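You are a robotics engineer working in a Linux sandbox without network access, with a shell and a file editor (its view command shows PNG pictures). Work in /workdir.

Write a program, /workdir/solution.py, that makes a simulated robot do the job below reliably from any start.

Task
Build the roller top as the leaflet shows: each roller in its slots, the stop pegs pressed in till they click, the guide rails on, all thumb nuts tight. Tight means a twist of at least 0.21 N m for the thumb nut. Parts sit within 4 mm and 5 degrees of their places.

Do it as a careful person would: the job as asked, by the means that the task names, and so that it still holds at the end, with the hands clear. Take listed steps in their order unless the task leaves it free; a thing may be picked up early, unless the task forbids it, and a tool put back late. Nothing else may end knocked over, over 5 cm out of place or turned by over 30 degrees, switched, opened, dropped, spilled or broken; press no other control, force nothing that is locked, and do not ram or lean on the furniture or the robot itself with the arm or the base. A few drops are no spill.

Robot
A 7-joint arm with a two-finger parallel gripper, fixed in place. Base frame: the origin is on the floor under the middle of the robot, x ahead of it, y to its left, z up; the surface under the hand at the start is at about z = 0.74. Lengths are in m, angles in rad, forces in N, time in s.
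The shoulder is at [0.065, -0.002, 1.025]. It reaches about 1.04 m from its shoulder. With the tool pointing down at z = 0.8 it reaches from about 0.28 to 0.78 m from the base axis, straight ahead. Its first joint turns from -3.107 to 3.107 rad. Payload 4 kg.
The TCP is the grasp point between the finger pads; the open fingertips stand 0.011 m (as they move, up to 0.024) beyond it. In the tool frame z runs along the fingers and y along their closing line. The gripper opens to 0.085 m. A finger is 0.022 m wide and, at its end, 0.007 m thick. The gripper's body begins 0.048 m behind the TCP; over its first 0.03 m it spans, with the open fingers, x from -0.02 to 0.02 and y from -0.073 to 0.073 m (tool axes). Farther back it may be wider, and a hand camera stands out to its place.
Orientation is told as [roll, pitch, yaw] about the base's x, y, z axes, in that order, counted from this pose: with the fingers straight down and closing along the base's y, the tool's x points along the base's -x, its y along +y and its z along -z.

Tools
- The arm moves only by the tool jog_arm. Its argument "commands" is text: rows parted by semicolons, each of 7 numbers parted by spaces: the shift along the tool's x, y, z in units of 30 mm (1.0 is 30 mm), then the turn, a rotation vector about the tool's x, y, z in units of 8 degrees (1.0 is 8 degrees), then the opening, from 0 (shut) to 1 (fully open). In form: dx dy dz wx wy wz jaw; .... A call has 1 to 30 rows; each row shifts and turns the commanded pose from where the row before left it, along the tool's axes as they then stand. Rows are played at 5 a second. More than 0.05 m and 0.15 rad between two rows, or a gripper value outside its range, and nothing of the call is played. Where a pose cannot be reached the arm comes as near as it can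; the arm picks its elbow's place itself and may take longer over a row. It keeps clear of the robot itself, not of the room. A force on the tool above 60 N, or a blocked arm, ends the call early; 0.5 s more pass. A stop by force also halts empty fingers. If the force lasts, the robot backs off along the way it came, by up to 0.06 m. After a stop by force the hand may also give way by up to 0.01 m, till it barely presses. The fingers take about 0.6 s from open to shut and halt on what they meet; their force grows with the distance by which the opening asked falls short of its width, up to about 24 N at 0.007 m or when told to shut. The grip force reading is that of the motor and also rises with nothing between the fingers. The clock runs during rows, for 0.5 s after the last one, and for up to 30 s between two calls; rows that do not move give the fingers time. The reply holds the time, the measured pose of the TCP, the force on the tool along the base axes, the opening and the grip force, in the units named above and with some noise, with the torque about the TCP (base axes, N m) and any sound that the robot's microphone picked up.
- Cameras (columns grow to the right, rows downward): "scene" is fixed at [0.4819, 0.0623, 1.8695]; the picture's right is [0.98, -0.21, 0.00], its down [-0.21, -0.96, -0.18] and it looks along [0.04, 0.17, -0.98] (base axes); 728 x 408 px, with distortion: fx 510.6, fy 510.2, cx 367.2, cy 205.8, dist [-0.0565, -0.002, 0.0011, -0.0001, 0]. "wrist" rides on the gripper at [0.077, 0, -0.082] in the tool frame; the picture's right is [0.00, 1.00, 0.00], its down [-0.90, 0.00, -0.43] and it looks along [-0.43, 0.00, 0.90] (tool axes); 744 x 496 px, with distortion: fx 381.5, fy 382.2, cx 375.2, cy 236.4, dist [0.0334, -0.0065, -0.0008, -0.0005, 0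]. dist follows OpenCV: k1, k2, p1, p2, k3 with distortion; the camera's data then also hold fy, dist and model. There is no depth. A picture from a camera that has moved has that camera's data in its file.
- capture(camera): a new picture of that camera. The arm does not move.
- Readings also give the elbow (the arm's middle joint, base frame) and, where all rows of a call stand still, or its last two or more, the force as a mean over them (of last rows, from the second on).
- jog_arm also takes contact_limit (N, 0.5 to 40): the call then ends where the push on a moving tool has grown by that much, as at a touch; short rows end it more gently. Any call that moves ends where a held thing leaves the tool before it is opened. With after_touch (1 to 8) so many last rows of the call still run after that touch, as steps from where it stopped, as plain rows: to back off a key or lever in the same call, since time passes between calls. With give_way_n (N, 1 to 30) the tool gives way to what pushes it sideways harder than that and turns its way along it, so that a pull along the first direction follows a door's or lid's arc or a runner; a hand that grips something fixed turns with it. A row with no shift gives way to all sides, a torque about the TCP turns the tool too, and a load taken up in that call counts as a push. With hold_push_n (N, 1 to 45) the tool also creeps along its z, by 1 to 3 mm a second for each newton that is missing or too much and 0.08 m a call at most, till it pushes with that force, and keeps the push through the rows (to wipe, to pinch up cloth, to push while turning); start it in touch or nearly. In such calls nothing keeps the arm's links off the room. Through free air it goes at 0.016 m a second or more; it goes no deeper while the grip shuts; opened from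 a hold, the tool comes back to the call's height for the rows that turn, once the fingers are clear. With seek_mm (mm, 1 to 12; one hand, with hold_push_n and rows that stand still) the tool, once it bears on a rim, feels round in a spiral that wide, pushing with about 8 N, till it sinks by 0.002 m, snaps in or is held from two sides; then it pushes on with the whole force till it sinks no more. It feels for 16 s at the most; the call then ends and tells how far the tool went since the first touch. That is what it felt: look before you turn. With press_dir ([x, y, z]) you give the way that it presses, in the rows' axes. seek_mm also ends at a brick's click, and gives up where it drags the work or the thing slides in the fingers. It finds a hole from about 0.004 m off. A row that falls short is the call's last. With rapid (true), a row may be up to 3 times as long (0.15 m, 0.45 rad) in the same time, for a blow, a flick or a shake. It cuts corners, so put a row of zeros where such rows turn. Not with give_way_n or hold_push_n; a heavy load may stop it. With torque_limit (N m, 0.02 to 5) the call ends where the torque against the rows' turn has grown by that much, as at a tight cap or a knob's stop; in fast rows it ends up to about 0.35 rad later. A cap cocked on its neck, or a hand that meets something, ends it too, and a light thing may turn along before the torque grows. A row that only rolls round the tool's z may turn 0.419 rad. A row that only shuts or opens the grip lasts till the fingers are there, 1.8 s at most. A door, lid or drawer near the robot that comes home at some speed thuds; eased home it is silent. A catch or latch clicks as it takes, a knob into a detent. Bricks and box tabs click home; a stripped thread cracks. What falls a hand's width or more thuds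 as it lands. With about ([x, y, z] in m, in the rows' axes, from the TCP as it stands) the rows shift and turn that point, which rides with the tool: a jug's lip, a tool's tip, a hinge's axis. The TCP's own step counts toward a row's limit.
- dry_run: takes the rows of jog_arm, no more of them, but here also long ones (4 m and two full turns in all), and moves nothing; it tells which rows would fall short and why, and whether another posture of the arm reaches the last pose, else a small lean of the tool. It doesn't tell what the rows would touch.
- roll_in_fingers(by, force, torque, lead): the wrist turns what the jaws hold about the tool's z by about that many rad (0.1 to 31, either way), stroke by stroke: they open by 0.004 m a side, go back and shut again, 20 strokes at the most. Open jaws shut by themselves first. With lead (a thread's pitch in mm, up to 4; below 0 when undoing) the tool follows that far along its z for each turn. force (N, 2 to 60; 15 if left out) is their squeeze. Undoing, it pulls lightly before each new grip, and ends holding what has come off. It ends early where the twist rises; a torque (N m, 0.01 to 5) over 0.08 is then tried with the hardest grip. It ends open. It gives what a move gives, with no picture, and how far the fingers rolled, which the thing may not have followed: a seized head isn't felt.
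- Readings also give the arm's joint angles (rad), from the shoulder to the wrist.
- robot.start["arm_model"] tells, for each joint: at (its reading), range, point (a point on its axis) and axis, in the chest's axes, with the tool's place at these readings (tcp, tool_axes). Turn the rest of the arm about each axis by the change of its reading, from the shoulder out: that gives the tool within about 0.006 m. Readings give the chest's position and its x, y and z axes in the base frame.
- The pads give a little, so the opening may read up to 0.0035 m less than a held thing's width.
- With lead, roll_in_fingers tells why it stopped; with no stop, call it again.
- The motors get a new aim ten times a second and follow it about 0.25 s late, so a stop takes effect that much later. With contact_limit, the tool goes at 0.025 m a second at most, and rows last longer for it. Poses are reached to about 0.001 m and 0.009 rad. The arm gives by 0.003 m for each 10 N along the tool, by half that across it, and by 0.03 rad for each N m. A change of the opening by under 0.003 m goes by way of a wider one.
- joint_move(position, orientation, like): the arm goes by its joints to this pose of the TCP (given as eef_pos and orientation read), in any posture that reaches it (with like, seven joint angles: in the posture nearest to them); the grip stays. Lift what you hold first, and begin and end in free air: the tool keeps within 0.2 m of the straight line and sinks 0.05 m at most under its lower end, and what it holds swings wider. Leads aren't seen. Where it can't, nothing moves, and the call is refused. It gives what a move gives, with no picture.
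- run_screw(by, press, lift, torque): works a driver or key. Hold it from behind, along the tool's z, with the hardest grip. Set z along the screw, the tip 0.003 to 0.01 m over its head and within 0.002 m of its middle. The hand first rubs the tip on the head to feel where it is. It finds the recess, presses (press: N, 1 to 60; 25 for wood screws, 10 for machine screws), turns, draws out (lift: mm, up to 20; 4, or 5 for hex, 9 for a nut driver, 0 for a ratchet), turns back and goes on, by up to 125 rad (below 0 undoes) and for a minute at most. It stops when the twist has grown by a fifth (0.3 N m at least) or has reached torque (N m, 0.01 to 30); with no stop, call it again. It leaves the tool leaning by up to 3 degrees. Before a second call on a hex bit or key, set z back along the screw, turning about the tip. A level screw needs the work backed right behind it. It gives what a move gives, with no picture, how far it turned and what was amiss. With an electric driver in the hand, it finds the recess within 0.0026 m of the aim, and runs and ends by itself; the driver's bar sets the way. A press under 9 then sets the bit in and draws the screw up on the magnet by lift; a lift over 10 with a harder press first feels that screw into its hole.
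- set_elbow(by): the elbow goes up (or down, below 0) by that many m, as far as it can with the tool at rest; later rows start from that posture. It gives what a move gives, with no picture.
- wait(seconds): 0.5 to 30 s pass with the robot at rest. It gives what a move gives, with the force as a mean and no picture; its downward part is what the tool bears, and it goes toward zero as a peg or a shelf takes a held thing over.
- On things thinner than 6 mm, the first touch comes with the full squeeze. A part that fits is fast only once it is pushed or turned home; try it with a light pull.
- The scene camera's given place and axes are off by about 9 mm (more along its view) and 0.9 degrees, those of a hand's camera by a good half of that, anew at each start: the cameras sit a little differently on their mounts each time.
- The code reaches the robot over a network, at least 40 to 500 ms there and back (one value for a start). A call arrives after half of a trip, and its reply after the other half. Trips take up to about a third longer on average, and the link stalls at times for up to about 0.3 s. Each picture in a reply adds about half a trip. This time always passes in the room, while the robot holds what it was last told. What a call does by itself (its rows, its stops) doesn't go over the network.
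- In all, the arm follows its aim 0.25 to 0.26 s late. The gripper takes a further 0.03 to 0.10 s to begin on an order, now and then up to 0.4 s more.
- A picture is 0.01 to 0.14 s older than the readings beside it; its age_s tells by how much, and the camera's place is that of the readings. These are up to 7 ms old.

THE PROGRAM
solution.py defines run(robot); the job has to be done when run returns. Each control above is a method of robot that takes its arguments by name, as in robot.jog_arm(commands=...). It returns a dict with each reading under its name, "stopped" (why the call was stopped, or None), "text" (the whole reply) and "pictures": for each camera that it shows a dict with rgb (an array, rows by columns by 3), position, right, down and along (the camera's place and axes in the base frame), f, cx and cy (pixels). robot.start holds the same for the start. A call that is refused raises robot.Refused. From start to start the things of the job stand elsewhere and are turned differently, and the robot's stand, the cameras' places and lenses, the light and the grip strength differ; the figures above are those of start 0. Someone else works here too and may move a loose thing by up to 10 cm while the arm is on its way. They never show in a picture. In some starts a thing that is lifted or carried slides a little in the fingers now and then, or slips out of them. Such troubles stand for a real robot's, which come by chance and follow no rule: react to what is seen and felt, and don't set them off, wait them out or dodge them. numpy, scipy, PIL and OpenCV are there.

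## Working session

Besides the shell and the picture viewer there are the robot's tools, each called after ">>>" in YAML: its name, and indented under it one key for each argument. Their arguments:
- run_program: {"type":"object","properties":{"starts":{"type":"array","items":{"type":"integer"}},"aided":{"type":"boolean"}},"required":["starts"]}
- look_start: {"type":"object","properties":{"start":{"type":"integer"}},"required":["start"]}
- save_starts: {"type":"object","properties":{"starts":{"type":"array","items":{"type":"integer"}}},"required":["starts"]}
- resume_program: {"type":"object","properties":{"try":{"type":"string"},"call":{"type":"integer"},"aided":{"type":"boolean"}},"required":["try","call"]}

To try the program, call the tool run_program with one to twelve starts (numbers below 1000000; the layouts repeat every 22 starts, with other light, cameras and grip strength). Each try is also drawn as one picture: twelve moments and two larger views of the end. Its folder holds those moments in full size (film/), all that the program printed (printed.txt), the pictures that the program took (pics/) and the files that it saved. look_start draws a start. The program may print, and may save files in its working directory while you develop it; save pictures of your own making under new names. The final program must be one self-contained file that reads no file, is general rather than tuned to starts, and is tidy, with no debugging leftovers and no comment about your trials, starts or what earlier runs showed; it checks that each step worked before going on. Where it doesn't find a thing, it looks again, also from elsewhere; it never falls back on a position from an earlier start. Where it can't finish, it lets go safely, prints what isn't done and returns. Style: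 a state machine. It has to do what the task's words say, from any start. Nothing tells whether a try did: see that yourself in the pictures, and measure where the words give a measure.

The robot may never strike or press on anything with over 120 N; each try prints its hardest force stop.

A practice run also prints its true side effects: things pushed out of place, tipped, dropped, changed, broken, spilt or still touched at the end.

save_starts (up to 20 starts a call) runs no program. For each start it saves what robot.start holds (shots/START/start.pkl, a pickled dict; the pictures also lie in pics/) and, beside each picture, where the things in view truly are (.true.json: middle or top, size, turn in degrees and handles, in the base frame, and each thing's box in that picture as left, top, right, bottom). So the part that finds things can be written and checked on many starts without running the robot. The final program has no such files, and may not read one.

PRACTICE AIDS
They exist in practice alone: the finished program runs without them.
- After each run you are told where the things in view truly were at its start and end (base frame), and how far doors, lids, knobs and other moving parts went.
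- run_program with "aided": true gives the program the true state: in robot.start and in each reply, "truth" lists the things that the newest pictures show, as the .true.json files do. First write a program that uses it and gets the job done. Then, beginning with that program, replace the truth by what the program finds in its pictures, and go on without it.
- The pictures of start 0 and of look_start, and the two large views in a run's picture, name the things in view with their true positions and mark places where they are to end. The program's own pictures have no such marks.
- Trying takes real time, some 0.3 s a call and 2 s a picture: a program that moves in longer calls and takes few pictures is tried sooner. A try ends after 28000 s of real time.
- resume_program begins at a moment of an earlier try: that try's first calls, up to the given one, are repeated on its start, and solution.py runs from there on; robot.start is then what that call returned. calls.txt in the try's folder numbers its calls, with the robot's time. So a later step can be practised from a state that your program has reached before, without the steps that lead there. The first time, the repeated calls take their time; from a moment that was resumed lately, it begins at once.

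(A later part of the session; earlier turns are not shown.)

```bash
cd /workdir && ls && ls dev && wc -l dev/p*.py && cat dev/p1_head.py
```

```text
dev
pics
runs
shots
solution.py
start0
ba0.py
cal44.pkl
cal45.pkl
cal46.pkl
cal47.pkl
cal48.pkl
cal49.pkl
cal50.pkl
cal51.pkl
cal57.pkl
cal60.pkl
cal64.pkl
cal7.pkl
cam0.py
corr7.npy
dbg.py
fitframe.py
lib0.py
lib1.py
mont.py
p1_head.py
p2_find.py
p3_arm.py
p4_plan.py
pp.sh
t1.py
t2.py
t3.py
t4.py
t5.py
t6.py
t7.py
t8.py
truth.py
v
x7.npy
x_collect.py
  560 dev/p1_head.py
  114 dev/p2_find.py
  187 dev/p3_arm.py
  138 dev/p4_plan.py
  999 total
"""Builds the roller top: brake rollers, plain rollers, stop pegs, guide rails, thumb nuts.

The scene camera tells roughly where the work lies. Everything else is measured with the wrist
camera, by fitting edge models of the parts to its pictures, and checked by touch.
Lengths are in m, angles in rad, forces in N. Poses are 4 x 4 matrices in the base frame.
"""
import enum
import functools
import itertools
from dataclasses import dataclass

import cv2
import numpy as np
from scipy.spatial.transform import Rotation

# The frame, from its middle on the table: x toward the peg holes, z up.
FRAME_HALF = 0.175
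WALL_IN, WALL_OUT, WALL_TOP = 0.0645, 0.0805, 0.034
SLOT_X = -0.150 + 0.044 * np.arange(7)
SLOT_HALF, SLOT_MOUTH, SLOT_FLOOR = 0.0046, 0.0068, 0.020
PLATE_TOP = 0.007
BAR_X, BAR_TOP = 0.1408, 0.026
HOLE_X, HOLE_Y, HOLE_R, PEG_SEAT_Z = 0.158, 0.028, 0.0053, 0.037
STUD_X, STUD_Y, STUD_R, STUD_TOP = 0.128, 0.0725, 0.0028, 0.060

# The parts, each from its middle. Rollers and rails lie along x, pegs and nuts stand along z.
ROLLER_R, ROLLER_BODY, ROLLER_CAP, ROLLER_PIN_R = 0.014, 0.059, 0.062, 0.004
PEG_R, PEG_HALF, PEG_BODY = 0.00975, 0.025, (-0.0102, 0.0238)
RAIL_R, RAIL_HALF, RAIL_HOLE_R = 0.008, 0.170, 0.0036
NUT_R, NUT_HALF, NUT_BODY = 0.0141, 0.0085, (-0.0035, 0.0074)

TABLE_Z = 0.74
RACK_Z = 0.020
BRAKE_SLOTS = (3, 6)

# The hand and the arm.
TIP = 0.0237
PAD_HALF = 0.011
FULL_OPENING = 0.085
SHOULDER = np.array([0.06, 0.0, 1.025])
UPPER_ARM, FOREARM, WRIST_BACK = 0.4208, 0.3145, 0.3095
NEAREST, REACH, MOST_TWIST = 0.26, 0.726, 2.6
CAMERA_LEAN = 0.445

X, Y, Z = np.eye(3)


# ---------------------------------------------------------------------------------- geometry

def wrap(angle):
    return (angle + np.pi) % (2 * np.pi) - np.pi


def unit(v):
    return v / (np.linalg.norm(v, axis=-1, keepdims=True) + 1e-12)


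def ramp(value, low, high):
    return np.clip((value - low) / (high - low), 0, 1)


def turn(vector):
    return Rotation.from_rotvec(vector).as_matrix()


def turn_of(matrix):
    return Rotation.from_matrix(matrix).as_rotvec()


def pose(position=(0, 0, 0), axes=np.eye(3)):
    result = np.eye(4)
    result[:3, :3], result[:3, 3] = axes, position
    return result


def inverse(p):
    return pose(-p[:3, :3].T @ p[:3, 3], p[:3, :3].T)


def carry(p, points):
    return np.asarray(points) @ p[:3, :3].T + p[:3, 3]


def shifted(p, by):
    return pose(p[:3, 3] + by, p[:3, :3])


def turned(p, vector, about):
    r = turn(vector)
    return pose(about + r @ (p[:3, 3] - about), r @ p[:3, :3])


def yaw_of(p):
    return np.arctan2(p[1, 0], p[0, 0])


def tool_axes(heading, pitch=0.0, roll=0.0):
    """Fingers down with the camera toward heading; pitch swings the fingers that way too."""
    return turn(Z * heading) @ turn(X * (np.pi + roll)) @ turn(Y * pitch)


def apart(a, b):
    return np.linalg.norm(a[:2, 3] - b[:2, 3])


@dataclass
class Solid:
    """A box with rounded edges that may hide a thing or stand in the hand's way."""
    place: np.ndarray
    half: tuple
    radius: float = 0.0

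    def distance(self, points):
        q = np.abs(carry(inverse(self.place), points)) - self.half + self.radius
        return np.linalg.norm(np.maximum(q, 0), axis=-1) + np.minimum(q.max(-1), 0) - self.radius

    def hides(self, points, eye):
        back = inverse(self.place)
        p = carry(back, points)
        ray = carry(back, eye) - p + 1e-9
        half = np.array(self.half) - 0.0004
        a, b = (-half - p) / ray, (half - p) / ray
        enter, leave = np.minimum(a, b).max(1), np.maximum(a, b).min(1)
        return (leave > enter) & (leave > 0) & (enter < 1)


def block(place, low, high):
    low, high = np.array(low), np.array(high)
    return Solid(place @ pose((low + high) / 2), np.abs(high - low) / 2)


def hand_boxes(opening):
    """Corners of the boxes that make up the two fingers, in the tool frame."""
    half, back = opening / 2, 0.013 * (opening / FULL_OPENING) ** 3
    boxes = [((-PAD_HALF, half, -0.014), (PAD_HALF, half + 0.0075, TIP)),
             ((-0.008, half, -0.020), (0.008, half + 0.0135, 0.015)),
             ((-0.019, min(half, 0.012), -0.050), (0.019, half + 0.0135, -0.019)),
             ((-0.0135, half, -0.050), (0.0135, half + 0.033, -0.020))]
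    return [(np.array(low) * (1, side, 1) - Z * back, np.array(high) * (1, side, 1) - Z * back)
            for low, high in boxes for side in (-1, 1)]


HAND_BODY = (((-0.020, -0.073, -0.078), (0.020, 0.073, -0.048)), ((-0.040, -0.064, -0.150), (0.040, 0.064, -0.078)),
             ((0.040, -0.045, -0.125), (0.102, 0.045, -0.070)), ((-0.062, -0.030, -0.130), (-0.040, 0.030, -0.088)),
             ((-0.048, -0.048, -0.330), (0.082, 0.048, -0.150)))


def skin(low, high, spacing):
    """Points on the faces of a box."""
    ticks = [np.linspace(a, b, int(abs(b - a) / spacing) + 2) for a, b in zip(low, high)]
    points = np.array(list(itertools.product(*ticks)))
    return points[(np.isclose(points, low) | np.isclose(points, high)).any(1)]


@functools.lru_cache(maxsize=None)
def hand_points(opening):
    return np.vstack([skin(*box, 0.009) for box in hand_boxes(opening)] + [skin(*box, 0.025) for box in HAND_BODY])


def corners(low, high):
    return np.array(list(itertools.product(*zip(low, high))))


# ---------------------------------------------------------------------------------- pictures

def table_tint(pictures):
    """The commonest bright colour of downward pictures, which is that of the table."""
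    rgb = np.concatenate([p["rgb"][::4, ::4].reshape(-1, 3) for p in pictures]) + 1.0
    rgb = rgb[(rgb.sum(1) > np.median(rgb.sum(1))) & (rgb.max(1) < 250)]
    hue = np.log(rgb[:, [0, 2]] / rgb[:, [1]])
    counts, red, blue = np.histogram2d(*hue.T, bins=100, range=[(-0.75, 0.75)] * 2)
    i, j = np.unravel_index(cv2.GaussianBlur(counts, (0, 0), 1.2).argmax(), counts.shape)
    return np.median(rgb[np.abs(hue - (red[i], blue[j])).max(1) < 0.05], axis=0)


def camera_pose(picture):
    axes = np.array([picture["right"], picture["down"], picture["along"]]).T
    return pose(picture["position"], turn(turn_of(axes)))


class View:
    """A picture with its camera. That of the wrist sits at mount on the tool."""

    def __init__(self, picture, tint, tool=None, mount=None, opening=None, margin=4):
        self.picture, self.tool, self.opening = picture, tool, opening
        self.rgb = cv2.GaussianBlur(picture["rgb"].astype(np.float32), (0, 0), 0.7)
        self.size = np.array(self.rgb.shape[1::-1])
        self.tint = np.float32(tint)
        self.layers = {}
        self.set_mount(mount, margin)

    def set_mount(self, mount, margin=4):
        """Places the camera, and marks the pixels that the fingers leave open."""
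        self.camera = camera_pose(self.picture) if self.tool is None else self.tool @ mount
        self.eye = self.camera[:3, 3]
        hand = np.zeros(self.rgb.shape[:2], np.uint8)
        if self.tool is not None:
            for box in hand_boxes(self.opening):
                outline = self.project(carry(self.tool, corners(*box)))
                cv2.fillConvexPoly(hand, cv2.convexHull(outline.astype(np.int32)), 1)
            hand = cv2.dilate(hand, np.ones((2 * margin + 1,) * 2, np.uint8))
        self.open = np.float32(hand == 0)

    def project(self, points):
        p = self.picture
        q = (points - self.eye) @ self.camera[:3, :3]
        depth = np.maximum(q[..., 2], 1e-3)
        x, y = np.clip(q[..., 0] / depth, -2, 2), np.clip(q[..., 1] / depth, -2, 2)
        k1, k2, p1, p2 = p["dist"][:4]
        r = x * x + y * y
        gain = 1 + k1 * r + k2 * r * r
        return np.stack([p["f"] * (x * gain + 2 * p1 * x * y + p2 * (r + 2 * x * x)) + p["cx"],
                         p["fy"] * (y * gain + p1 * (r + 2 * y * y) + 2 * p2 * x * y) + p["cy"]], -1)

    @staticmethod
    def read(image, pixels, how=cv2.INTER_LINEAR):
        pixels = np.float32(pixels)
        return cv2.remap(image, pixels[..., 0], pixels[..., 1], how)

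    def colour(self, name):
        """How much each pixel looks like the named colour, from 0 to 1."""
        if not self.layers:
            soft = (cv2.GaussianBlur(self.rgb, (0, 0), 0.7) + 2) / self.tint
            r, g, b = soft[..., 0], soft[..., 1], soft[..., 2]
            cool, green = np.log(b / r), np.log(g / r)
            plain = ramp(np.abs(cool), 0.15, 0.08) * ramp(np.abs(green), 0.10, 0.05)
            lit = g[(plain > 0.9) & (g > 0.5)]
            value = soft.mean(2) / (np.median(lit) if lit.size > 0.05 * g.size else 1.0)
            table = plain * ramp(value, 0.35, 0.5)
            red = ramp(green, -0.55, -0.85) * ramp(cool, -0.2, -0.4)
            yellow = ramp(np.log(b / g), -0.16, -0.32) * ramp(green / np.minimum(cool, -0.01), 0.36, 0.27)
            grey = ramp(cool, 0.06, 0.15) * ramp(cool, 0.9, 0.6)
            self.layers = {
                "table": table, "thing": 1 - table, "red": red, "yellow": yellow,
                "blue": ramp(cool, 0.6, 0.95) * ramp(np.log(b / g), 0.3, 0.5),
                "grey": grey * ramp(value, 0.27, 0.42),
                "paper": grey * ramp(value, 0.5, 0.7),
                "dark": ramp(value, 0.62, 0.42) * ramp(cool, -0.2, -0.05) * ramp(cool, 0.9, 0.6),
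                "wood": ramp(cool, -0.15, -0.28) * ramp(green, -0.1, -0.18) * (1 - red) * (1 - yellow)}
        return np.float32(self.layers[name])


def share(views, colour, points, solids=()):
    """The mean of a colour over the points, wherever they are in sight."""
    total, count = 0.0, 0
    for view in views:
        visible = in_sight(points, view.eye, solids)
        if len(visible):
            pixels = view.project(visible)[None]
            seen = view.read(view.open, pixels) > 0.9
            total, count = total + view.read(view.colour(colour), pixels)[seen].sum(), count + seen.sum()
    return total / max(count, 1)


def from_above(views, colour, centre, radius, step):
    """A map of a colour on the level plane through centre, from -0.5 to 0.5 (0: unseen), and its points."""
    ticks = np.arange(-radius, radius, step)
    grid = centre + ticks[None, :, None] * X + ticks[:, None, None] * Y
    total = count = np.zeros(grid.shape[:2], np.float32)
    for view in views:
        pixels = view.project(grid)
        seen = view.read(view.open, pixels) > 0.9
        total, count = total + (view.read(view.colour(colour), pixels) - 0.5) * seen, count + seen
    return total / np.maximum(count, 1), grid


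# ------------------------------------------------------------------------------- edge models
# An edge sample is a row: its point, the way its edge runs, and the way into its surface.

def line(a, b, count, inward=Z):
    a, b = np.array(a, float), np.array(b, float)
    points = a + (b - a) * (np.arange(count)[:, None] + 1) / (count + 1)
    return np.hstack([points, np.tile(unit(b - a), (count, 1)), np.tile(inward, (count, 1))])


def ring(centre, radius, count, axis=Z, inward=1.0):
    u = Y if axis[0] else X
    angle = np.arange(count)[:, None] * 2 * np.pi / count
    out = np.cos(angle) * u + np.sin(angle) * np.cross(axis, u)
    return np.hstack([centre + radius * out, np.cross(axis, out), -inward * out])


def flanks(eye, axis, radius, low, high, count, base=np.zeros(3)):
    """The two straight edges that a cylinder shows to the eye."""
    toward = eye - base - ((eye - base) @ axis) * axis
    cosine = min(radius / np.linalg.norm(toward), 0.9)
    edges = []
    for side in (-1, 1):
        out = cosine * unit(toward) + side * np.sqrt(1 - cosine ** 2) * np.cross(axis, unit(toward))
        edges.append(line(base + radius * out + low * axis, base + radius * out + high * axis, count, -out))
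    return np.vstack(edges)


def cylinder(eye, axis, radius, low, high, count, capped=False):
    """The outline of a cylinder; if capped, that of its side alone."""
    edges = [flanks(eye, axis, radius, low, high, count)]
    for end, way in ((low, -axis), (high, axis)):
        rim = ring(end * axis, radius, 40, axis)
        side_seen = (unit(eye - rim[:, :3]) * -rim[:, 6:]).sum(1)
        if (eye - end * axis) @ way > 0 and not capped:
            edges.append(rim[side_seen < 0])
        else:
            rim[:, 6:] = -way
            edges.append(rim[side_seen > (0.25 if capped else 0)])
    return np.vstack(edges)


def roller_edges(eye):
    return cylinder(eye, X, ROLLER_R, -ROLLER_BODY, ROLLER_BODY, 30, capped=True)


def peg_edges(eye):
    return cylinder(eye, Z, PEG_R, *PEG_BODY, 10)


def nut_edges(eye):
    return cylinder(eye, Z, NUT_R, *NUT_BODY, 4)


def rail_edges(eye):
    half = np.array([RAIL_HALF, RAIL_R, RAIL_R])
    edges = [ring(np.array([x, 0, RAIL_R]), RAIL_HOLE_R, 16, inward=-1.0) for x in (-STUD_X, STUD_X)]
    for (i, j, k), a, b in itertools.product(((0, 1, 2), (1, 0, 2), (2, 0, 1)), (-1, 1), (-1, 1)):
        along, u, v = np.eye(3)[[i, j, k]]
        if (a * eye[j] > half[j]) != (b * eye[k] > half[k]):
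            middle = a * half[j] * u + b * half[k] * v
            edges.append(line(middle - half[i] * along, middle + half[i] * along,
                              (70, 6, 2)[i], -unit(a * u + b * v)))
    return np.vstack(edges)


def teeth(gap):
    return zip(np.r_[-FRAME_HALF, SLOT_X + gap], np.r_[SLOT_X - gap, FRAME_HALF])


def frame_solids(place, slotted=False):
    solids = [block(place, (BAR_X, -WALL_IN, 0), (FRAME_HALF, WALL_IN, BAR_TOP)),
              block(place, (-FRAME_HALF, -WALL_IN, 0), (FRAME_HALF, WALL_IN, PLATE_TOP))]
    for s in (-1, 1):
        spans = [(-FRAME_HALF, FRAME_HALF, SLOT_FLOOR if slotted else WALL_TOP)]
        if slotted:
            spans += [(a, b, WALL_TOP - 0.003) for a, b in teeth(SLOT_HALF)]
            spans += [(a, b, WALL_TOP) for a, b in teeth(SLOT_MOUTH)]
        else:
            solids += [Solid(place @ pose((x, s * STUD_Y, STUD_TOP / 2)), (0.003, 0.003, STUD_TOP / 2))
                       for x in (-STUD_X, STUD_X)]
        solids += [block(place, (a, s * WALL_IN, 0), (b, s * WALL_OUT, top)) for a, b, top in spans]
    return solids


def fixed_frame_edges():
    edges = [line((x, -0.06, z), (x, 0.06, z), 16)
             for x, z in ((BAR_X, BAR_TOP), (FRAME_HALF, BAR_TOP), (-FRAME_HALF, PLATE_TOP))]
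    for s in (-1, 1):
        edges.append(ring(np.array([HOLE_X, s * HOLE_Y, BAR_TOP]), HOLE_R, 14))
        edges.append(line((-FRAME_HALF, s * WALL_OUT, PLATE_TOP), (FRAME_HALF, s * WALL_OUT, PLATE_TOP), 16))
        for a, b in teeth(SLOT_MOUTH):
            edges.append(line((a, s * WALL_IN, WALL_TOP), (b, s * WALL_IN, WALL_TOP), 5))
            edges.append(line((a, s * WALL_OUT, WALL_TOP), (b, s * WALL_OUT, WALL_TOP), 3))
            edges += [line((x, s * WALL_IN, WALL_TOP), (x, s * WALL_OUT, WALL_TOP),
                           4 if abs(x) == FRAME_HALF else 2) for x in (a, b)]
        for x, y in itertools.product(SLOT_X, (s * WALL_IN, s * WALL_OUT)):
            edges.append(line((x - SLOT_HALF, y, SLOT_FLOOR), (x + SLOT_HALF, y, SLOT_FLOOR), 1))
            edges += [line((x + d, y, SLOT_FLOOR + 0.001), (x + d, y, WALL_TOP - 0.005), 2)
                      for d in (-SLOT_HALF, SLOT_HALF)]
    return np.vstack(edges)


FRAME_EDGES = fixed_frame_edges()
FRAME_BODY = frame_solids(pose(), slotted=True)


def in_sight(edges, eye, solids):
    hidden = np.zeros(len(edges), bool)
    for solid in solids:
        hidden |= solid.hides(edges[:, :3], eye)
    return edges[~hidden]


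def frame_edges(eye):
    studs = [flanks(eye, Z, STUD_R, WALL_TOP + 0.002, STUD_TOP - 0.001, 5, np.array([x, y, 0]))
             for x in (-STUD_X, STUD_X) for y in (-STUD_Y, STUD_Y)]
    return in_sight(np.vstack([FRAME_EDGES] + studs), eye, FRAME_BODY)


@dataclass(frozen=True)
class Kind:
    name: str
    edges: object
    colour: str
    half: tuple             # of the box around it
    width: float = 0.0      # between the fingers
    rest: float = 0.0       # height of its middle where it waits
    low: float = 0.0        # how far under its middle the fingertips may reach
    entry: float = 0.0      # how far over its seat it first meets the frame

    @property
    def long(self):
        return self.half[0] > 0.05

    def solid(self, place):
        return Solid(place, self.half, 0.0 if self is RAIL else 0.7 * min(self.half))


ROLLER_BOX = (ROLLER_CAP, ROLLER_R, ROLLER_R)
FRAME = Kind("roller frame", frame_edges, "thing", (FRAME_HALF, WALL_OUT, WALL_TOP))
BRAKE = Kind("brake roller", roller_edges, "blue", ROLLER_BOX, 0.028, RACK_Z, 0.012, 0.014)
PLAIN = Kind("plain roller", roller_edges, "grey", ROLLER_BOX, 0.028, RACK_Z, 0.012, 0.014)
PEG = Kind("stop peg", peg_edges, "red", (PEG_R, PEG_R, PEG_HALF), 0.020, PEG_HALF, 0.001, 0.015)
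RAIL = Kind("guide rail", rail_edges, "yellow", (RAIL_HALF, RAIL_R, RAIL_R), 0.016, RAIL_R, 0.003, 0.026)
NUT = Kind("thumb nut", nut_edges, "dark", (NUT_R, NUT_R, NUT_HALF), 0.028, NUT_HALF, 0.006, 0.010)
ROLLERS = (BRAKE, PLAIN)
BUILD_ORDER = (BRAKE, PLAIN, PEG, RAIL, NUT)


# ----------------------------------------------------------------------------------- fitting

PROFILE_STEP = 0.5
SCATTER = np.random.default_rng(0).uniform(-1, 1, (4000, 6))


@dataclass
class Fit:
    place: np.ndarray
    support: float = 0.0    # share of the edge samples in sight that found an edge
    found: int = 0          # how many did
    seen: float = 0.0       # share of the edge samples that is in sight
    spread: np.ndarray = None


@dataclass
class Profiles:
    """Edge strength across the model's edges in one view, and how the edges move with the pose."""
    points: np.ndarray
    slope: np.ndarray
    offsets: np.ndarray
    strength: np.ndarray
    total: int

    def rows(self, about, axes):
        return np.hstack([self.slope @ axes, np.cross(self.points - about, self.slope) @ axes])

    def peaks(self):
        """The offset of the likeliest edge for each sample, and whether there is one."""
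        s = self.strength
        crest = (s[:, 1:-1] >= s[:, :-2]) & (s[:, 1:-1] > s[:, 2:])
        near = np.exp(-0.5 * (self.offsets[1:-1] / self.offsets[-1]) ** 2)
        k = (crest * s[:, 1:-1] * near).argmax(1) + 1
        before, peak, after = (s[np.arange(len(s)), k + d] for d in (-1, 0, 1))
        fine = np.clip(0.5 * (before - after) / np.minimum(before - 2 * peak + after, -1e-6), -0.5, 0.5)
        return self.offsets[k] + fine * PROFILE_STEP, crest.any(1) & (peak > 0.03)


def profiles(view, kind, place, solids, span):
    edges = kind.edges(carry(inverse(place), view.eye))
    total, axes = len(edges), place[:3, :3]
    edges = np.hstack([carry(place, edges[:, :3]), edges[:, 3:6] @ axes.T, edges[:, 6:] @ axes.T])
    edges = in_sight(edges, view.eye, solids)
    pixels = view.project(edges[:, :3])
    inside = (pixels > 4).all(1) & (pixels < view.size - 5).all(1)
    inside[inside] = view.open[pixels[inside, 1].astype(int), pixels[inside, 0].astype(int)] > 0
    if inside.sum() < 4:
        return None
    points, pixels, edges = edges[inside, :3], pixels[inside], edges[inside]
    motion = np.stack([view.project(points + 1e-4 * e) - pixels for e in (X, Y, Z)], -1) / 1e-4
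    along = unit(np.einsum("nij,nj->ni", motion, edges[:, 3:6]))
    across = np.c_[-along[:, 1], along[:, 0]]
    across *= np.where(np.einsum("ni,nij,nj->n", across, motion, edges[:, 6:]) > 0, -1, 1)[:, None]
    count = int(span / PROFILE_STEP) + 5
    offsets = np.arange(-count, count + 1) * PROFILE_STEP
    track = pixels[:, None] + offsets[None, :, None] * across[:, None]
    rgb = sum(view.read(view.rgb, track + d * along[:, None], cv2.INTER_CUBIC) for d in (-1, 0, 1)) / 3
    step = np.linalg.norm(rgb[:, 5:-3] - rgb[:, 3:-5], axis=2)
    strength = step / (np.linalg.norm(rgb, axis=2).mean(1, keepdims=True) + 60)
    if kind is not FRAME:
        colour = view.read(view.colour(kind.colour), track)
        weight = ramp(colour[:, :-8] - colour[:, 8:], 0.05, 0.4)
        if kind is PLAIN:       # it may lie against the frame, which is as grey
            weight = np.maximum(weight, 0.5 * colour[:, :-8])
        if kind is RAIL:        # its holes are yellow inside, but dark
            weight = np.maximum(weight, ramp(rgb[:, :-8, 0] / (rgb[:, 8:, 0] + 5), 1.5, 2.0))
        strength *= weight
    strength *= view.read(view.open, track[:, 4:-4]) > 0.9
    return Profiles(points, np.einsum("ni,nij->nj", across, motion), offsets[4:-4], strength, total)


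def nudged(place, change, axes):
    return shifted(turned(place, axes @ change[3:], place[:3, 3]), axes @ change[:3])


def robust_step(rows, offsets, prior, pull, scale=2.0):
    """Least squares for rows @ step = offsets that discounts outliers and keeps near pull."""
    step = np.zeros(rows.shape[1])
    for _ in range(6):
        weight = 1 / (1 + ((offsets - rows @ step) / scale) ** 2)
        normal = (rows.T * weight) @ rows + np.diag(prior ** -2.0)
        step = np.linalg.solve(normal, (rows.T * weight) @ offsets + pull / prior ** 2)
        scale = max(0.6, scale * 0.7)
    return step, np.sqrt(np.diag(np.linalg.inv(normal)))


def vote(views, kind, place, solids, play, axes):
    """The change of pose within play that brings the most edge samples onto edges."""
    changes = np.vstack([np.zeros(6), SCATTER * play])
    score = np.zeros(len(changes))
    for view in views:
        scale = view.picture["f"] / np.linalg.norm(view.eye - place[:3, 3])
        span = np.clip(scale * (max(play[:3]) + 0.5 * max(kind.half) * max(play[3:])), 4, 60)
        p = profiles(view, kind, place, solids, span)
        if p is not None:
            soft = cv2.GaussianBlur(np.float32(np.tanh(p.strength / 0.08)), (0, 1), 1 + span / 8, sigmaY=0.01)
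            index = (p.rows(place[:3, 3], axes) @ changes.T - p.offsets[0]) / PROFILE_STEP + 0.5
            score += np.take_along_axis(soft, np.clip(index, 0, soft.shape[1] - 1).astype(int), 1).sum(0)
    return changes[(score * (1 - 0.03 * ((changes / play) ** 2).sum(1))).argmax()]


def fit(views, kind, guess, play, solids=(), axes=None, search=True):
    """Fits a model. play bounds the shifts along and the turns about the given axes."""
    axes = guess[:3, :3] if axes is None else axes
    play = np.maximum(play, 1e-6)
    place, total = guess, np.zeros(6)
    if search:
        for share in (1.0, 0.35):
            change = vote(views, kind, place, solids, play * share, axes)
            place, total = nudged(place, change, axes), total + change
    for span in (4.0, 3.0, 2.5):
        taken = [p for p in (profiles(v, kind, place, solids, span) for v in views) if p is not None]
        if not taken:
            return Fit(guess)
        rows = np.vstack([p.rows(place[:3, 3], axes) for p in taken])
        offsets, valid = (np.concatenate(part) for part in zip(*(p.peaks() for p in taken)))
        change, spread = robust_step(rows[valid], offsets[valid], play / 2, -total)
        place, total = nudged(place, change, axes), total + change
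    good = valid & (np.abs(offsets - rows @ change) < (1.6 if kind is NUT else 1.1))
    return Fit(place, good.mean(), int(good.sum()), len(good) / sum(p.total for p in taken), spread)


def calibrate(views, places, mount):
    """The camera's true mount and the frame's pose, from the frame as fitted in each view."""
    place = places[0]
    prior = np.array([0.02, 0.02, 0.0005, 1e-5, 1e-5, 0.05] + [0.006] * 3 + [0.01] * 3)
    total = np.zeros(12)
    total[2] = place[2, 3] - TABLE_Z
    for span in (2.5, 5.0, 4.0, 3.0, 2.5, 2.5):
        rows, offsets = [], []
        for view, own in zip(views, places):
            p = profiles(view, FRAME, own, (), span)
            offset, valid = p.peaks()
            gap = p.points - carry(place @ inverse(own), p.points)
            offsets.append((offset + (p.slope * gap).sum(1))[valid])
            rows.append(np.hstack([p.rows(place[:3, 3], np.eye(3)), -p.rows(view.eye, view.camera[:3, :3])])[valid])
        rows, offsets = np.vstack(rows), np.concatenate(offsets)
        change = robust_step(rows, offsets, prior, -total, scale=2.0 if places[0] is places[-1] else 20.0)[0]
        total += change
        place = nudged(place, change[:6], np.eye(3))
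        mount = mount @ pose(change[6:9], turn(change[9:]))
        places = [place] * len(views)
        for view in views:
            view.set_mount(mount, 8)
    return mount, place
```

```bash
cd /workdir && cat dev/p2_find.py dev/p3_arm.py
```

```text
# ----------------------------------------------------------------------------------- finding

MAP_STEP = 0.003
LEAFLET_HALF, LEAFLET_LEAN = (0.21, 0.15), np.radians(30)
CLUTTER_TOP = 0.024


@dataclass(eq=False)
class Part:
    kind: Kind
    place: np.ndarray

    @property
    def solid(self):
        return self.kind.solid(self.place)


def matches(image, grid, stencil, size, yaws, spacing):
    """Yields the poses at which a stencil, given as (inside, outside) of u and v, suits the map best."""
    ticks = MAP_STEP * np.arange(-int(size / MAP_STEP), int(size / MAP_STEP) + 1)
    x, y = np.meshgrid(ticks, ticks)
    best, best_yaw = np.full(image.shape, -1, np.float32), np.zeros(image.shape)
    for yaw in yaws:
        inside, outside = stencil(x * np.cos(yaw) + y * np.sin(yaw), y * np.cos(yaw) - x * np.sin(yaw))
        kernel = np.float32(inside / inside.sum() - outside / outside.sum())
        score = cv2.filter2D(image, -1, kernel, borderType=cv2.BORDER_CONSTANT)
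        best_yaw[score > best] = yaw
        best = np.maximum(best, score)
    while best.max() > 0.25:
        at = np.unravel_index(best.argmax(), best.shape)
        place = pose(grid[at], turn(Z * best_yaw[at]))
        yield best[at], place
        best[(np.abs(carry(inverse(place), grid)[..., :2]) < spacing).all(-1)] = -1


def candidates(views, kind, centre, radius, height):
    """Yields the places, best first, where something has the outline and colour of the kind."""
    length, width = kind.half[:2]
    rounding = 0.0 if kind.long else width

    def stencil(u, v):
        gap = Solid(pose(), (length, width, 1.0), rounding).distance(np.stack([u, v, 0 * u], -1))
        return gap < -0.001, (gap > 0.003) & (gap < 0.012)

    image, grid = from_above(views, kind.colour, np.r_[centre[:2], height], radius + length, MAP_STEP)
    yaws = np.linspace(0, np.pi, int(np.clip(3.5 * length / width, 36, 72)), endpoint=False) if kind.long else [0.0]
    return matches(image, grid, stencil, np.hypot(length, width) + 0.012, yaws, (length + 0.012, width + 0.012))


def find_frame(views, centre, radius, solids=()):
    for _, place in itertools.islice(candidates(views, FRAME, centre, radius, TABLE_Z + 0.015), 4):
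        place[2, 3] = TABLE_Z
        fits = [fit(views, FRAME, turned(place, Z * half_turn, place[:3, 3]), (0.02, 0.02, 0.006, 0, 0, 0.08), solids)
                for half_turn in (0, np.pi)]
        best = max(fits, key=lambda f: f.support)
        log('frame?', [(f.support, f.found) for f in fits])  #D
        if best.support > 0.55 and best.found > 80:
            return best.place
    return None


def find_leaflet(views, frame):
    """The leaflet leans back from its lower edge, which parts the table from its paper."""
    def stencil(u, v):
        inside = (np.abs(u) < LEAFLET_HALF[0] - 0.01) & (v > 0) & (v < 0.03)
        return inside, 1.0 * (np.abs(u) < LEAFLET_HALF[0]) * (v < 0) * (v > -0.012) + \
            1.0 * (np.abs(np.abs(u) - LEAFLET_HALF[0] - 0.035) < 0.025) * (v > 0) * (v < 0.03)

    image, grid = from_above(views, "paper", frame[:3, 3], 0.55, MAP_STEP)
    yaws = azimuth_of(frame[:3, 3]) - np.pi / 2 + np.linspace(-1, 1, 50)
    for score, place in itertools.islice(matches(image, grid, stencil, 0.28, yaws, (0.3, 0.03)), 6):
        if score > 0.4 and apart(place, frame) < 0.36 and radius_of(place[:3, 3]) > radius_of(frame[:3, 3]):
            leaning = place @ pose(axes=turn(X * -LEAFLET_LEAN))
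            return [block(leaning, (-LEAFLET_HALF[0], 0, 0), (LEAFLET_HALF[0], 0.08, 2 * LEAFLET_HALF[1]))]
    return []


def over_frame(frame, place, margin=0.0):
    return (np.abs(carry(inverse(frame), place[:3, 3])[:2]) < np.array(FRAME.half[:2]) + margin).all()


def find_parts(views, kind, wanted, frame, solids):
    """As many as are wanted of the parts of a kind that wait on the table."""
    height = TABLE_Z + kind.rest
    play = (0.012, 0.008, 0.006, 0, 0, 0.06) if kind.long else (0.008, 0.008, 0.002, 0, 0, 0)
    found = []
    for score, place in itertools.islice(candidates(views, kind, frame[:3, 3], 0.66, height), 14):
        if len(found) == wanted:
            break
        if over_frame(frame, place, 0.012 * (kind is PLAIN)):
            continue
        result = fit(views, kind, place, play, solids)
        log('cand', kind.name, score, result.support, result.found, result.place[:3, 3])  #D
        if result.found >= 20 and result.support > 0.5 and result.support + score > 1.2 and \
                all(apart(result.place, part.place) > kind.width for part in found):
            found.append(Part(kind, result.place))
    return found


class Clutter:
    """The wooden things on the table, as something that low fingers have to keep away from."""

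    def __init__(self, views, centre):
        image, grid = from_above(views, "wood", np.r_[centre[:2], TABLE_Z + 0.015], 0.7, MAP_STEP)
        wood = cv2.morphologyEx(np.uint8(image > 0), cv2.MORPH_OPEN, np.ones((3, 3), np.uint8))
        self.gaps = MAP_STEP * (cv2.distanceTransform(1 - wood, cv2.DIST_L2, 3) -
                                cv2.distanceTransform(wood, cv2.DIST_L2, 3))
        self.corner = grid[0, 0, :2]

    def distance(self, points):
        i, j = np.moveaxis(np.clip((points[..., :2] - self.corner) / MAP_STEP + 0.5, 0, len(self.gaps) - 1), -1, 0)
        return np.maximum(self.gaps[j.astype(int), i.astype(int)], points[..., 2] - TABLE_Z - CLUTTER_TOP)


# --------------------------------------------------------------------------------------- arm

ROW_SHIFT, ROW_TURN, ROWS_PER_CALL = 0.03, np.radians(8), 30
FLIP = turn(X * np.pi)
UPRIGHT = np.diag([-1.0, 1.0, -1.0])
CAMERA_IN_TOOL = pose((0.077, 0, -0.082), turn(Y * -CAMERA_LEAN) @ turn(Z * np.pi / 2))


class Trouble(Exception):
    """A step did not go as it should."""


def azimuth_of(point):
    return np.arctan2(point[1] - SHOULDER[1], point[0] - SHOULDER[0])


def radius_of(point):
    return np.linalg.norm(point[:2] - SHOULDER[:2])


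def around(azimuth, radius, height):
    return SHOULDER * (1, 1, 0) + (radius * np.cos(azimuth), radius * np.sin(azimuth), height)


def between(a, b):
    """The shift and the turn that lead from one pose to another, in base axes."""
    return np.r_[b[:3, 3] - a[:3, 3], turn_of(b[:3, :3] @ a[:3, :3].T)]


def posture(tool):
    """With the elbow up: the wrist's distance from the shoulder, the upper arm's lean, the wrist's bend."""
    wrist = tool[:3, 3] - WRIST_BACK * tool[:3, 2] - SHOULDER
    stretch = np.linalg.norm(wrist)
    slope = np.arccos(wrist[2] / stretch)
    upper, fore = (np.arccos(np.clip((a * a + stretch ** 2 - b * b) / (2 * a * stretch), -1, 1))
                   for a, b in ((UPPER_ARM, FOREARM), (FOREARM, UPPER_ARM)))
    outward = unit(wrist * (1, 1, 0))
    return stretch, slope - upper, np.pi - slope - fore - np.arctan2(tool[:3, 2] @ outward, -tool[2, 2])


def within_reach(tool):
    """The pose, shifted in or out as far as the arm needs to reach it at ease."""
    outward = 0.003 * turn(Z * azimuth_of(tool[:3, 3])) @ X
    for _ in range(100):
        stretch, lean, _ = posture(tool)
        if stretch > REACH:
            tool = shifted(tool, -outward)
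        elif stretch < NEAREST or lean < 0.28:
            tool = shifted(tool, outward)
        else:
            break
    return tool


def polar(tool):
    """Azimuth, radius, height, twist (0 with the camera outward), pitch and roll."""
    azimuth = azimuth_of(tool[:3, 3])
    heading, roll, pitch = Rotation.from_matrix(tool[:3, :3] @ FLIP).as_euler("ZXY")
    return np.array([azimuth, radius_of(tool[:3, 3]), tool[2, 3], wrap(heading - azimuth), -pitch, roll])


def from_polar(q):
    return pose(around(*q[:3]), tool_axes(q[0] + q[3], q[4], q[5]))


def viewpoint(target, distance, heading, pitch=CAMERA_LEAN):
    """The tool pose at which the camera looks at the target from that far."""
    axes = tool_axes(heading, pitch) @ CAMERA_IN_TOOL[:3, :3]
    return within_reach(pose(target - distance * axes[:, 2], axes) @ inverse(CAMERA_IN_TOOL))


class Arm:
    """Moves the tool. aim is where it has been told to be, tool is where it is."""

    def __init__(self, robot):
        self.robot, self.reply = robot, robot.start
        self.aim, self.jaw = self.tool, self.opening
        self.keep_off, self.heard = [], ""

    @property
    def tool(self):
        axes = Rotation.from_euler("xyz", self.reply["orientation"]).as_matrix() @ UPRIGHT
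        return pose(self.reply["eef_pos"], axes)

    @property
    def opening(self):
        return self.reply["opening"]

    @property
    def stopped(self):
        return self.reply["stopped"]

    @property
    def force(self):
        return np.array(self.reply.get("mean force", self.reply["ft_force"]))

    def play(self, rows, **limits):
        """Plays rows of (pose, opening). Tells whether all of them were played."""
        for first in range(0, len(rows), ROWS_PER_CALL):
            lines = []
            for target, self.jaw in rows[first:first + ROWS_PER_CALL]:
                step, self.aim = inverse(self.aim) @ target, target
                numbers = (*step[:3, 3] / ROW_SHIFT, *turn_of(step[:3, :3]) / ROW_TURN,
                           np.clip(self.jaw / FULL_OPENING, 0, 1))
                lines.append(" ".join(f"{n:.5f}" for n in numbers))
            self.reply = self.robot.jog_arm(commands=";".join(lines), **limits)
            self.heard += str(self.reply.get("heard", ""))
            trace(self, limits)  #D
            if self.stopped or "hold_push_n" in limits:
                self.aim = self.tool
            if self.stopped:
                return False
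        return True

    def rows_along(self, waypoints, jaw, step, start=None):
        rows, start = [], self.aim if start is None else start
        for goal in waypoints:
            change = between(start, goal)
            count = int(max(np.linalg.norm(change[:3]) / step, np.linalg.norm(change[3:]) / 0.14)) + 1
            rows += [(nudged(start, change * (k + 1) / count, np.eye(3)), jaw) for k in range(count)]
            start = goal
        return rows

    def move(self, *waypoints, jaw=None, step=0.035, rest=1):
        """Goes through free air, straight from each pose to the next."""
        self.run(self.rows_along(waypoints, self.jaw if jaw is None else jaw, step), rest)

    def run(self, rows, rest):
        if not self.play(rows + rows[-1:] * rest):
            raise Trouble(f"the arm was stopped: {self.stopped}")
        miss = between(self.aim, self.tool)
        self.aim = nudged(self.aim, 0.3 * miss, np.eye(3))
        if np.linalg.norm(miss[:3]) > 0.012:
            self.aim = self.tool
            log(self.reply['text'])  #D
            raise Trouble("the arm did not get there")

    def travel(self, goal, height, jaw=None, rest=3):
        """Rises to the height, swings round the base and comes down on the goal."""
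        self.raise_elbow()
        start, end = polar(self.aim), polar(goal)
        joint = self.reply["joint angles"][6]
        start[3] = joint + wrap(start[3] - joint)
        start[2], end[2] = max(start[2], height), max(end[2], height)
        change = np.abs(end - start)
        count = int(max(np.hypot(change[0] * max(start[1], end[1]), np.hypot(*change[1:3])) / 0.033,
                        (change[0] + np.linalg.norm(change[3:])) / 0.13)) + 2
        route = [self.drawn_in(within_reach(from_polar(q))) for q in np.linspace(start, end, count)]
        rise = self.rows_along(route[:1], self.jaw, 0.02)
        self.run(rise + self.rows_along(route[1:] + [goal], self.jaw if jaw is None else jaw, 0.035, route[0]), rest)

    def drawn_in(self, tool):
        """The pose, drawn toward the base till the hand is clear of what stands tall."""
        inward = -0.005 * turn(Z * azimuth_of(tool[:3, 3])) @ X
        for _ in range(30):
            if all(solid.distance(carry(tool, hand_points(0.05))).min() > 0.015 for solid in self.keep_off):
                break
            tool = shifted(tool, inward)
        return tool

    def raise_elbow(self):
        wrist = carry(self.tool, -WRIST_BACK * Z)
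        if abs((self.reply["elbow"] - SHOULDER) @ unit(np.cross(Z, wrist - SHOULDER))) > 0.1:
            log('elbow', self.reply['elbow'], self.reply['joint angles'])  #D
            self.reply = self.robot.set_elbow(by=0.2)
            self.aim = self.tool
            log('   ->', self.reply['elbow'], self.reply['joint angles'])  #D

    def settle(self, goal, tolerance=0.0004):
        """Goes to a pose near by and corrects what the joints fall short by."""
        self.move(goal, step=0.015)
        for _ in range(7):
            miss = between(self.tool, goal)
            if np.linalg.norm(miss[:2]) < tolerance and np.linalg.norm(miss[3:]) < 0.005:
                break
            rows = [(nudged(self.aim, 0.7 * miss, np.eye(3)), self.jaw)] * 2
            if not self.play(rows):
                raise Trouble(f"the arm was stopped: {self.stopped}")

    def feel(self, by, limit, step=0.005):
        """Goes on by that much, or till a touch. Tells whether there was a touch."""
        return not self.play(self.rows_along([shifted(self.aim, by)], self.jaw, step), contact_limit=limit)

    def grip(self, opening, rest=0):
        self.play([(self.aim, opening)] * (1 + rest))
```

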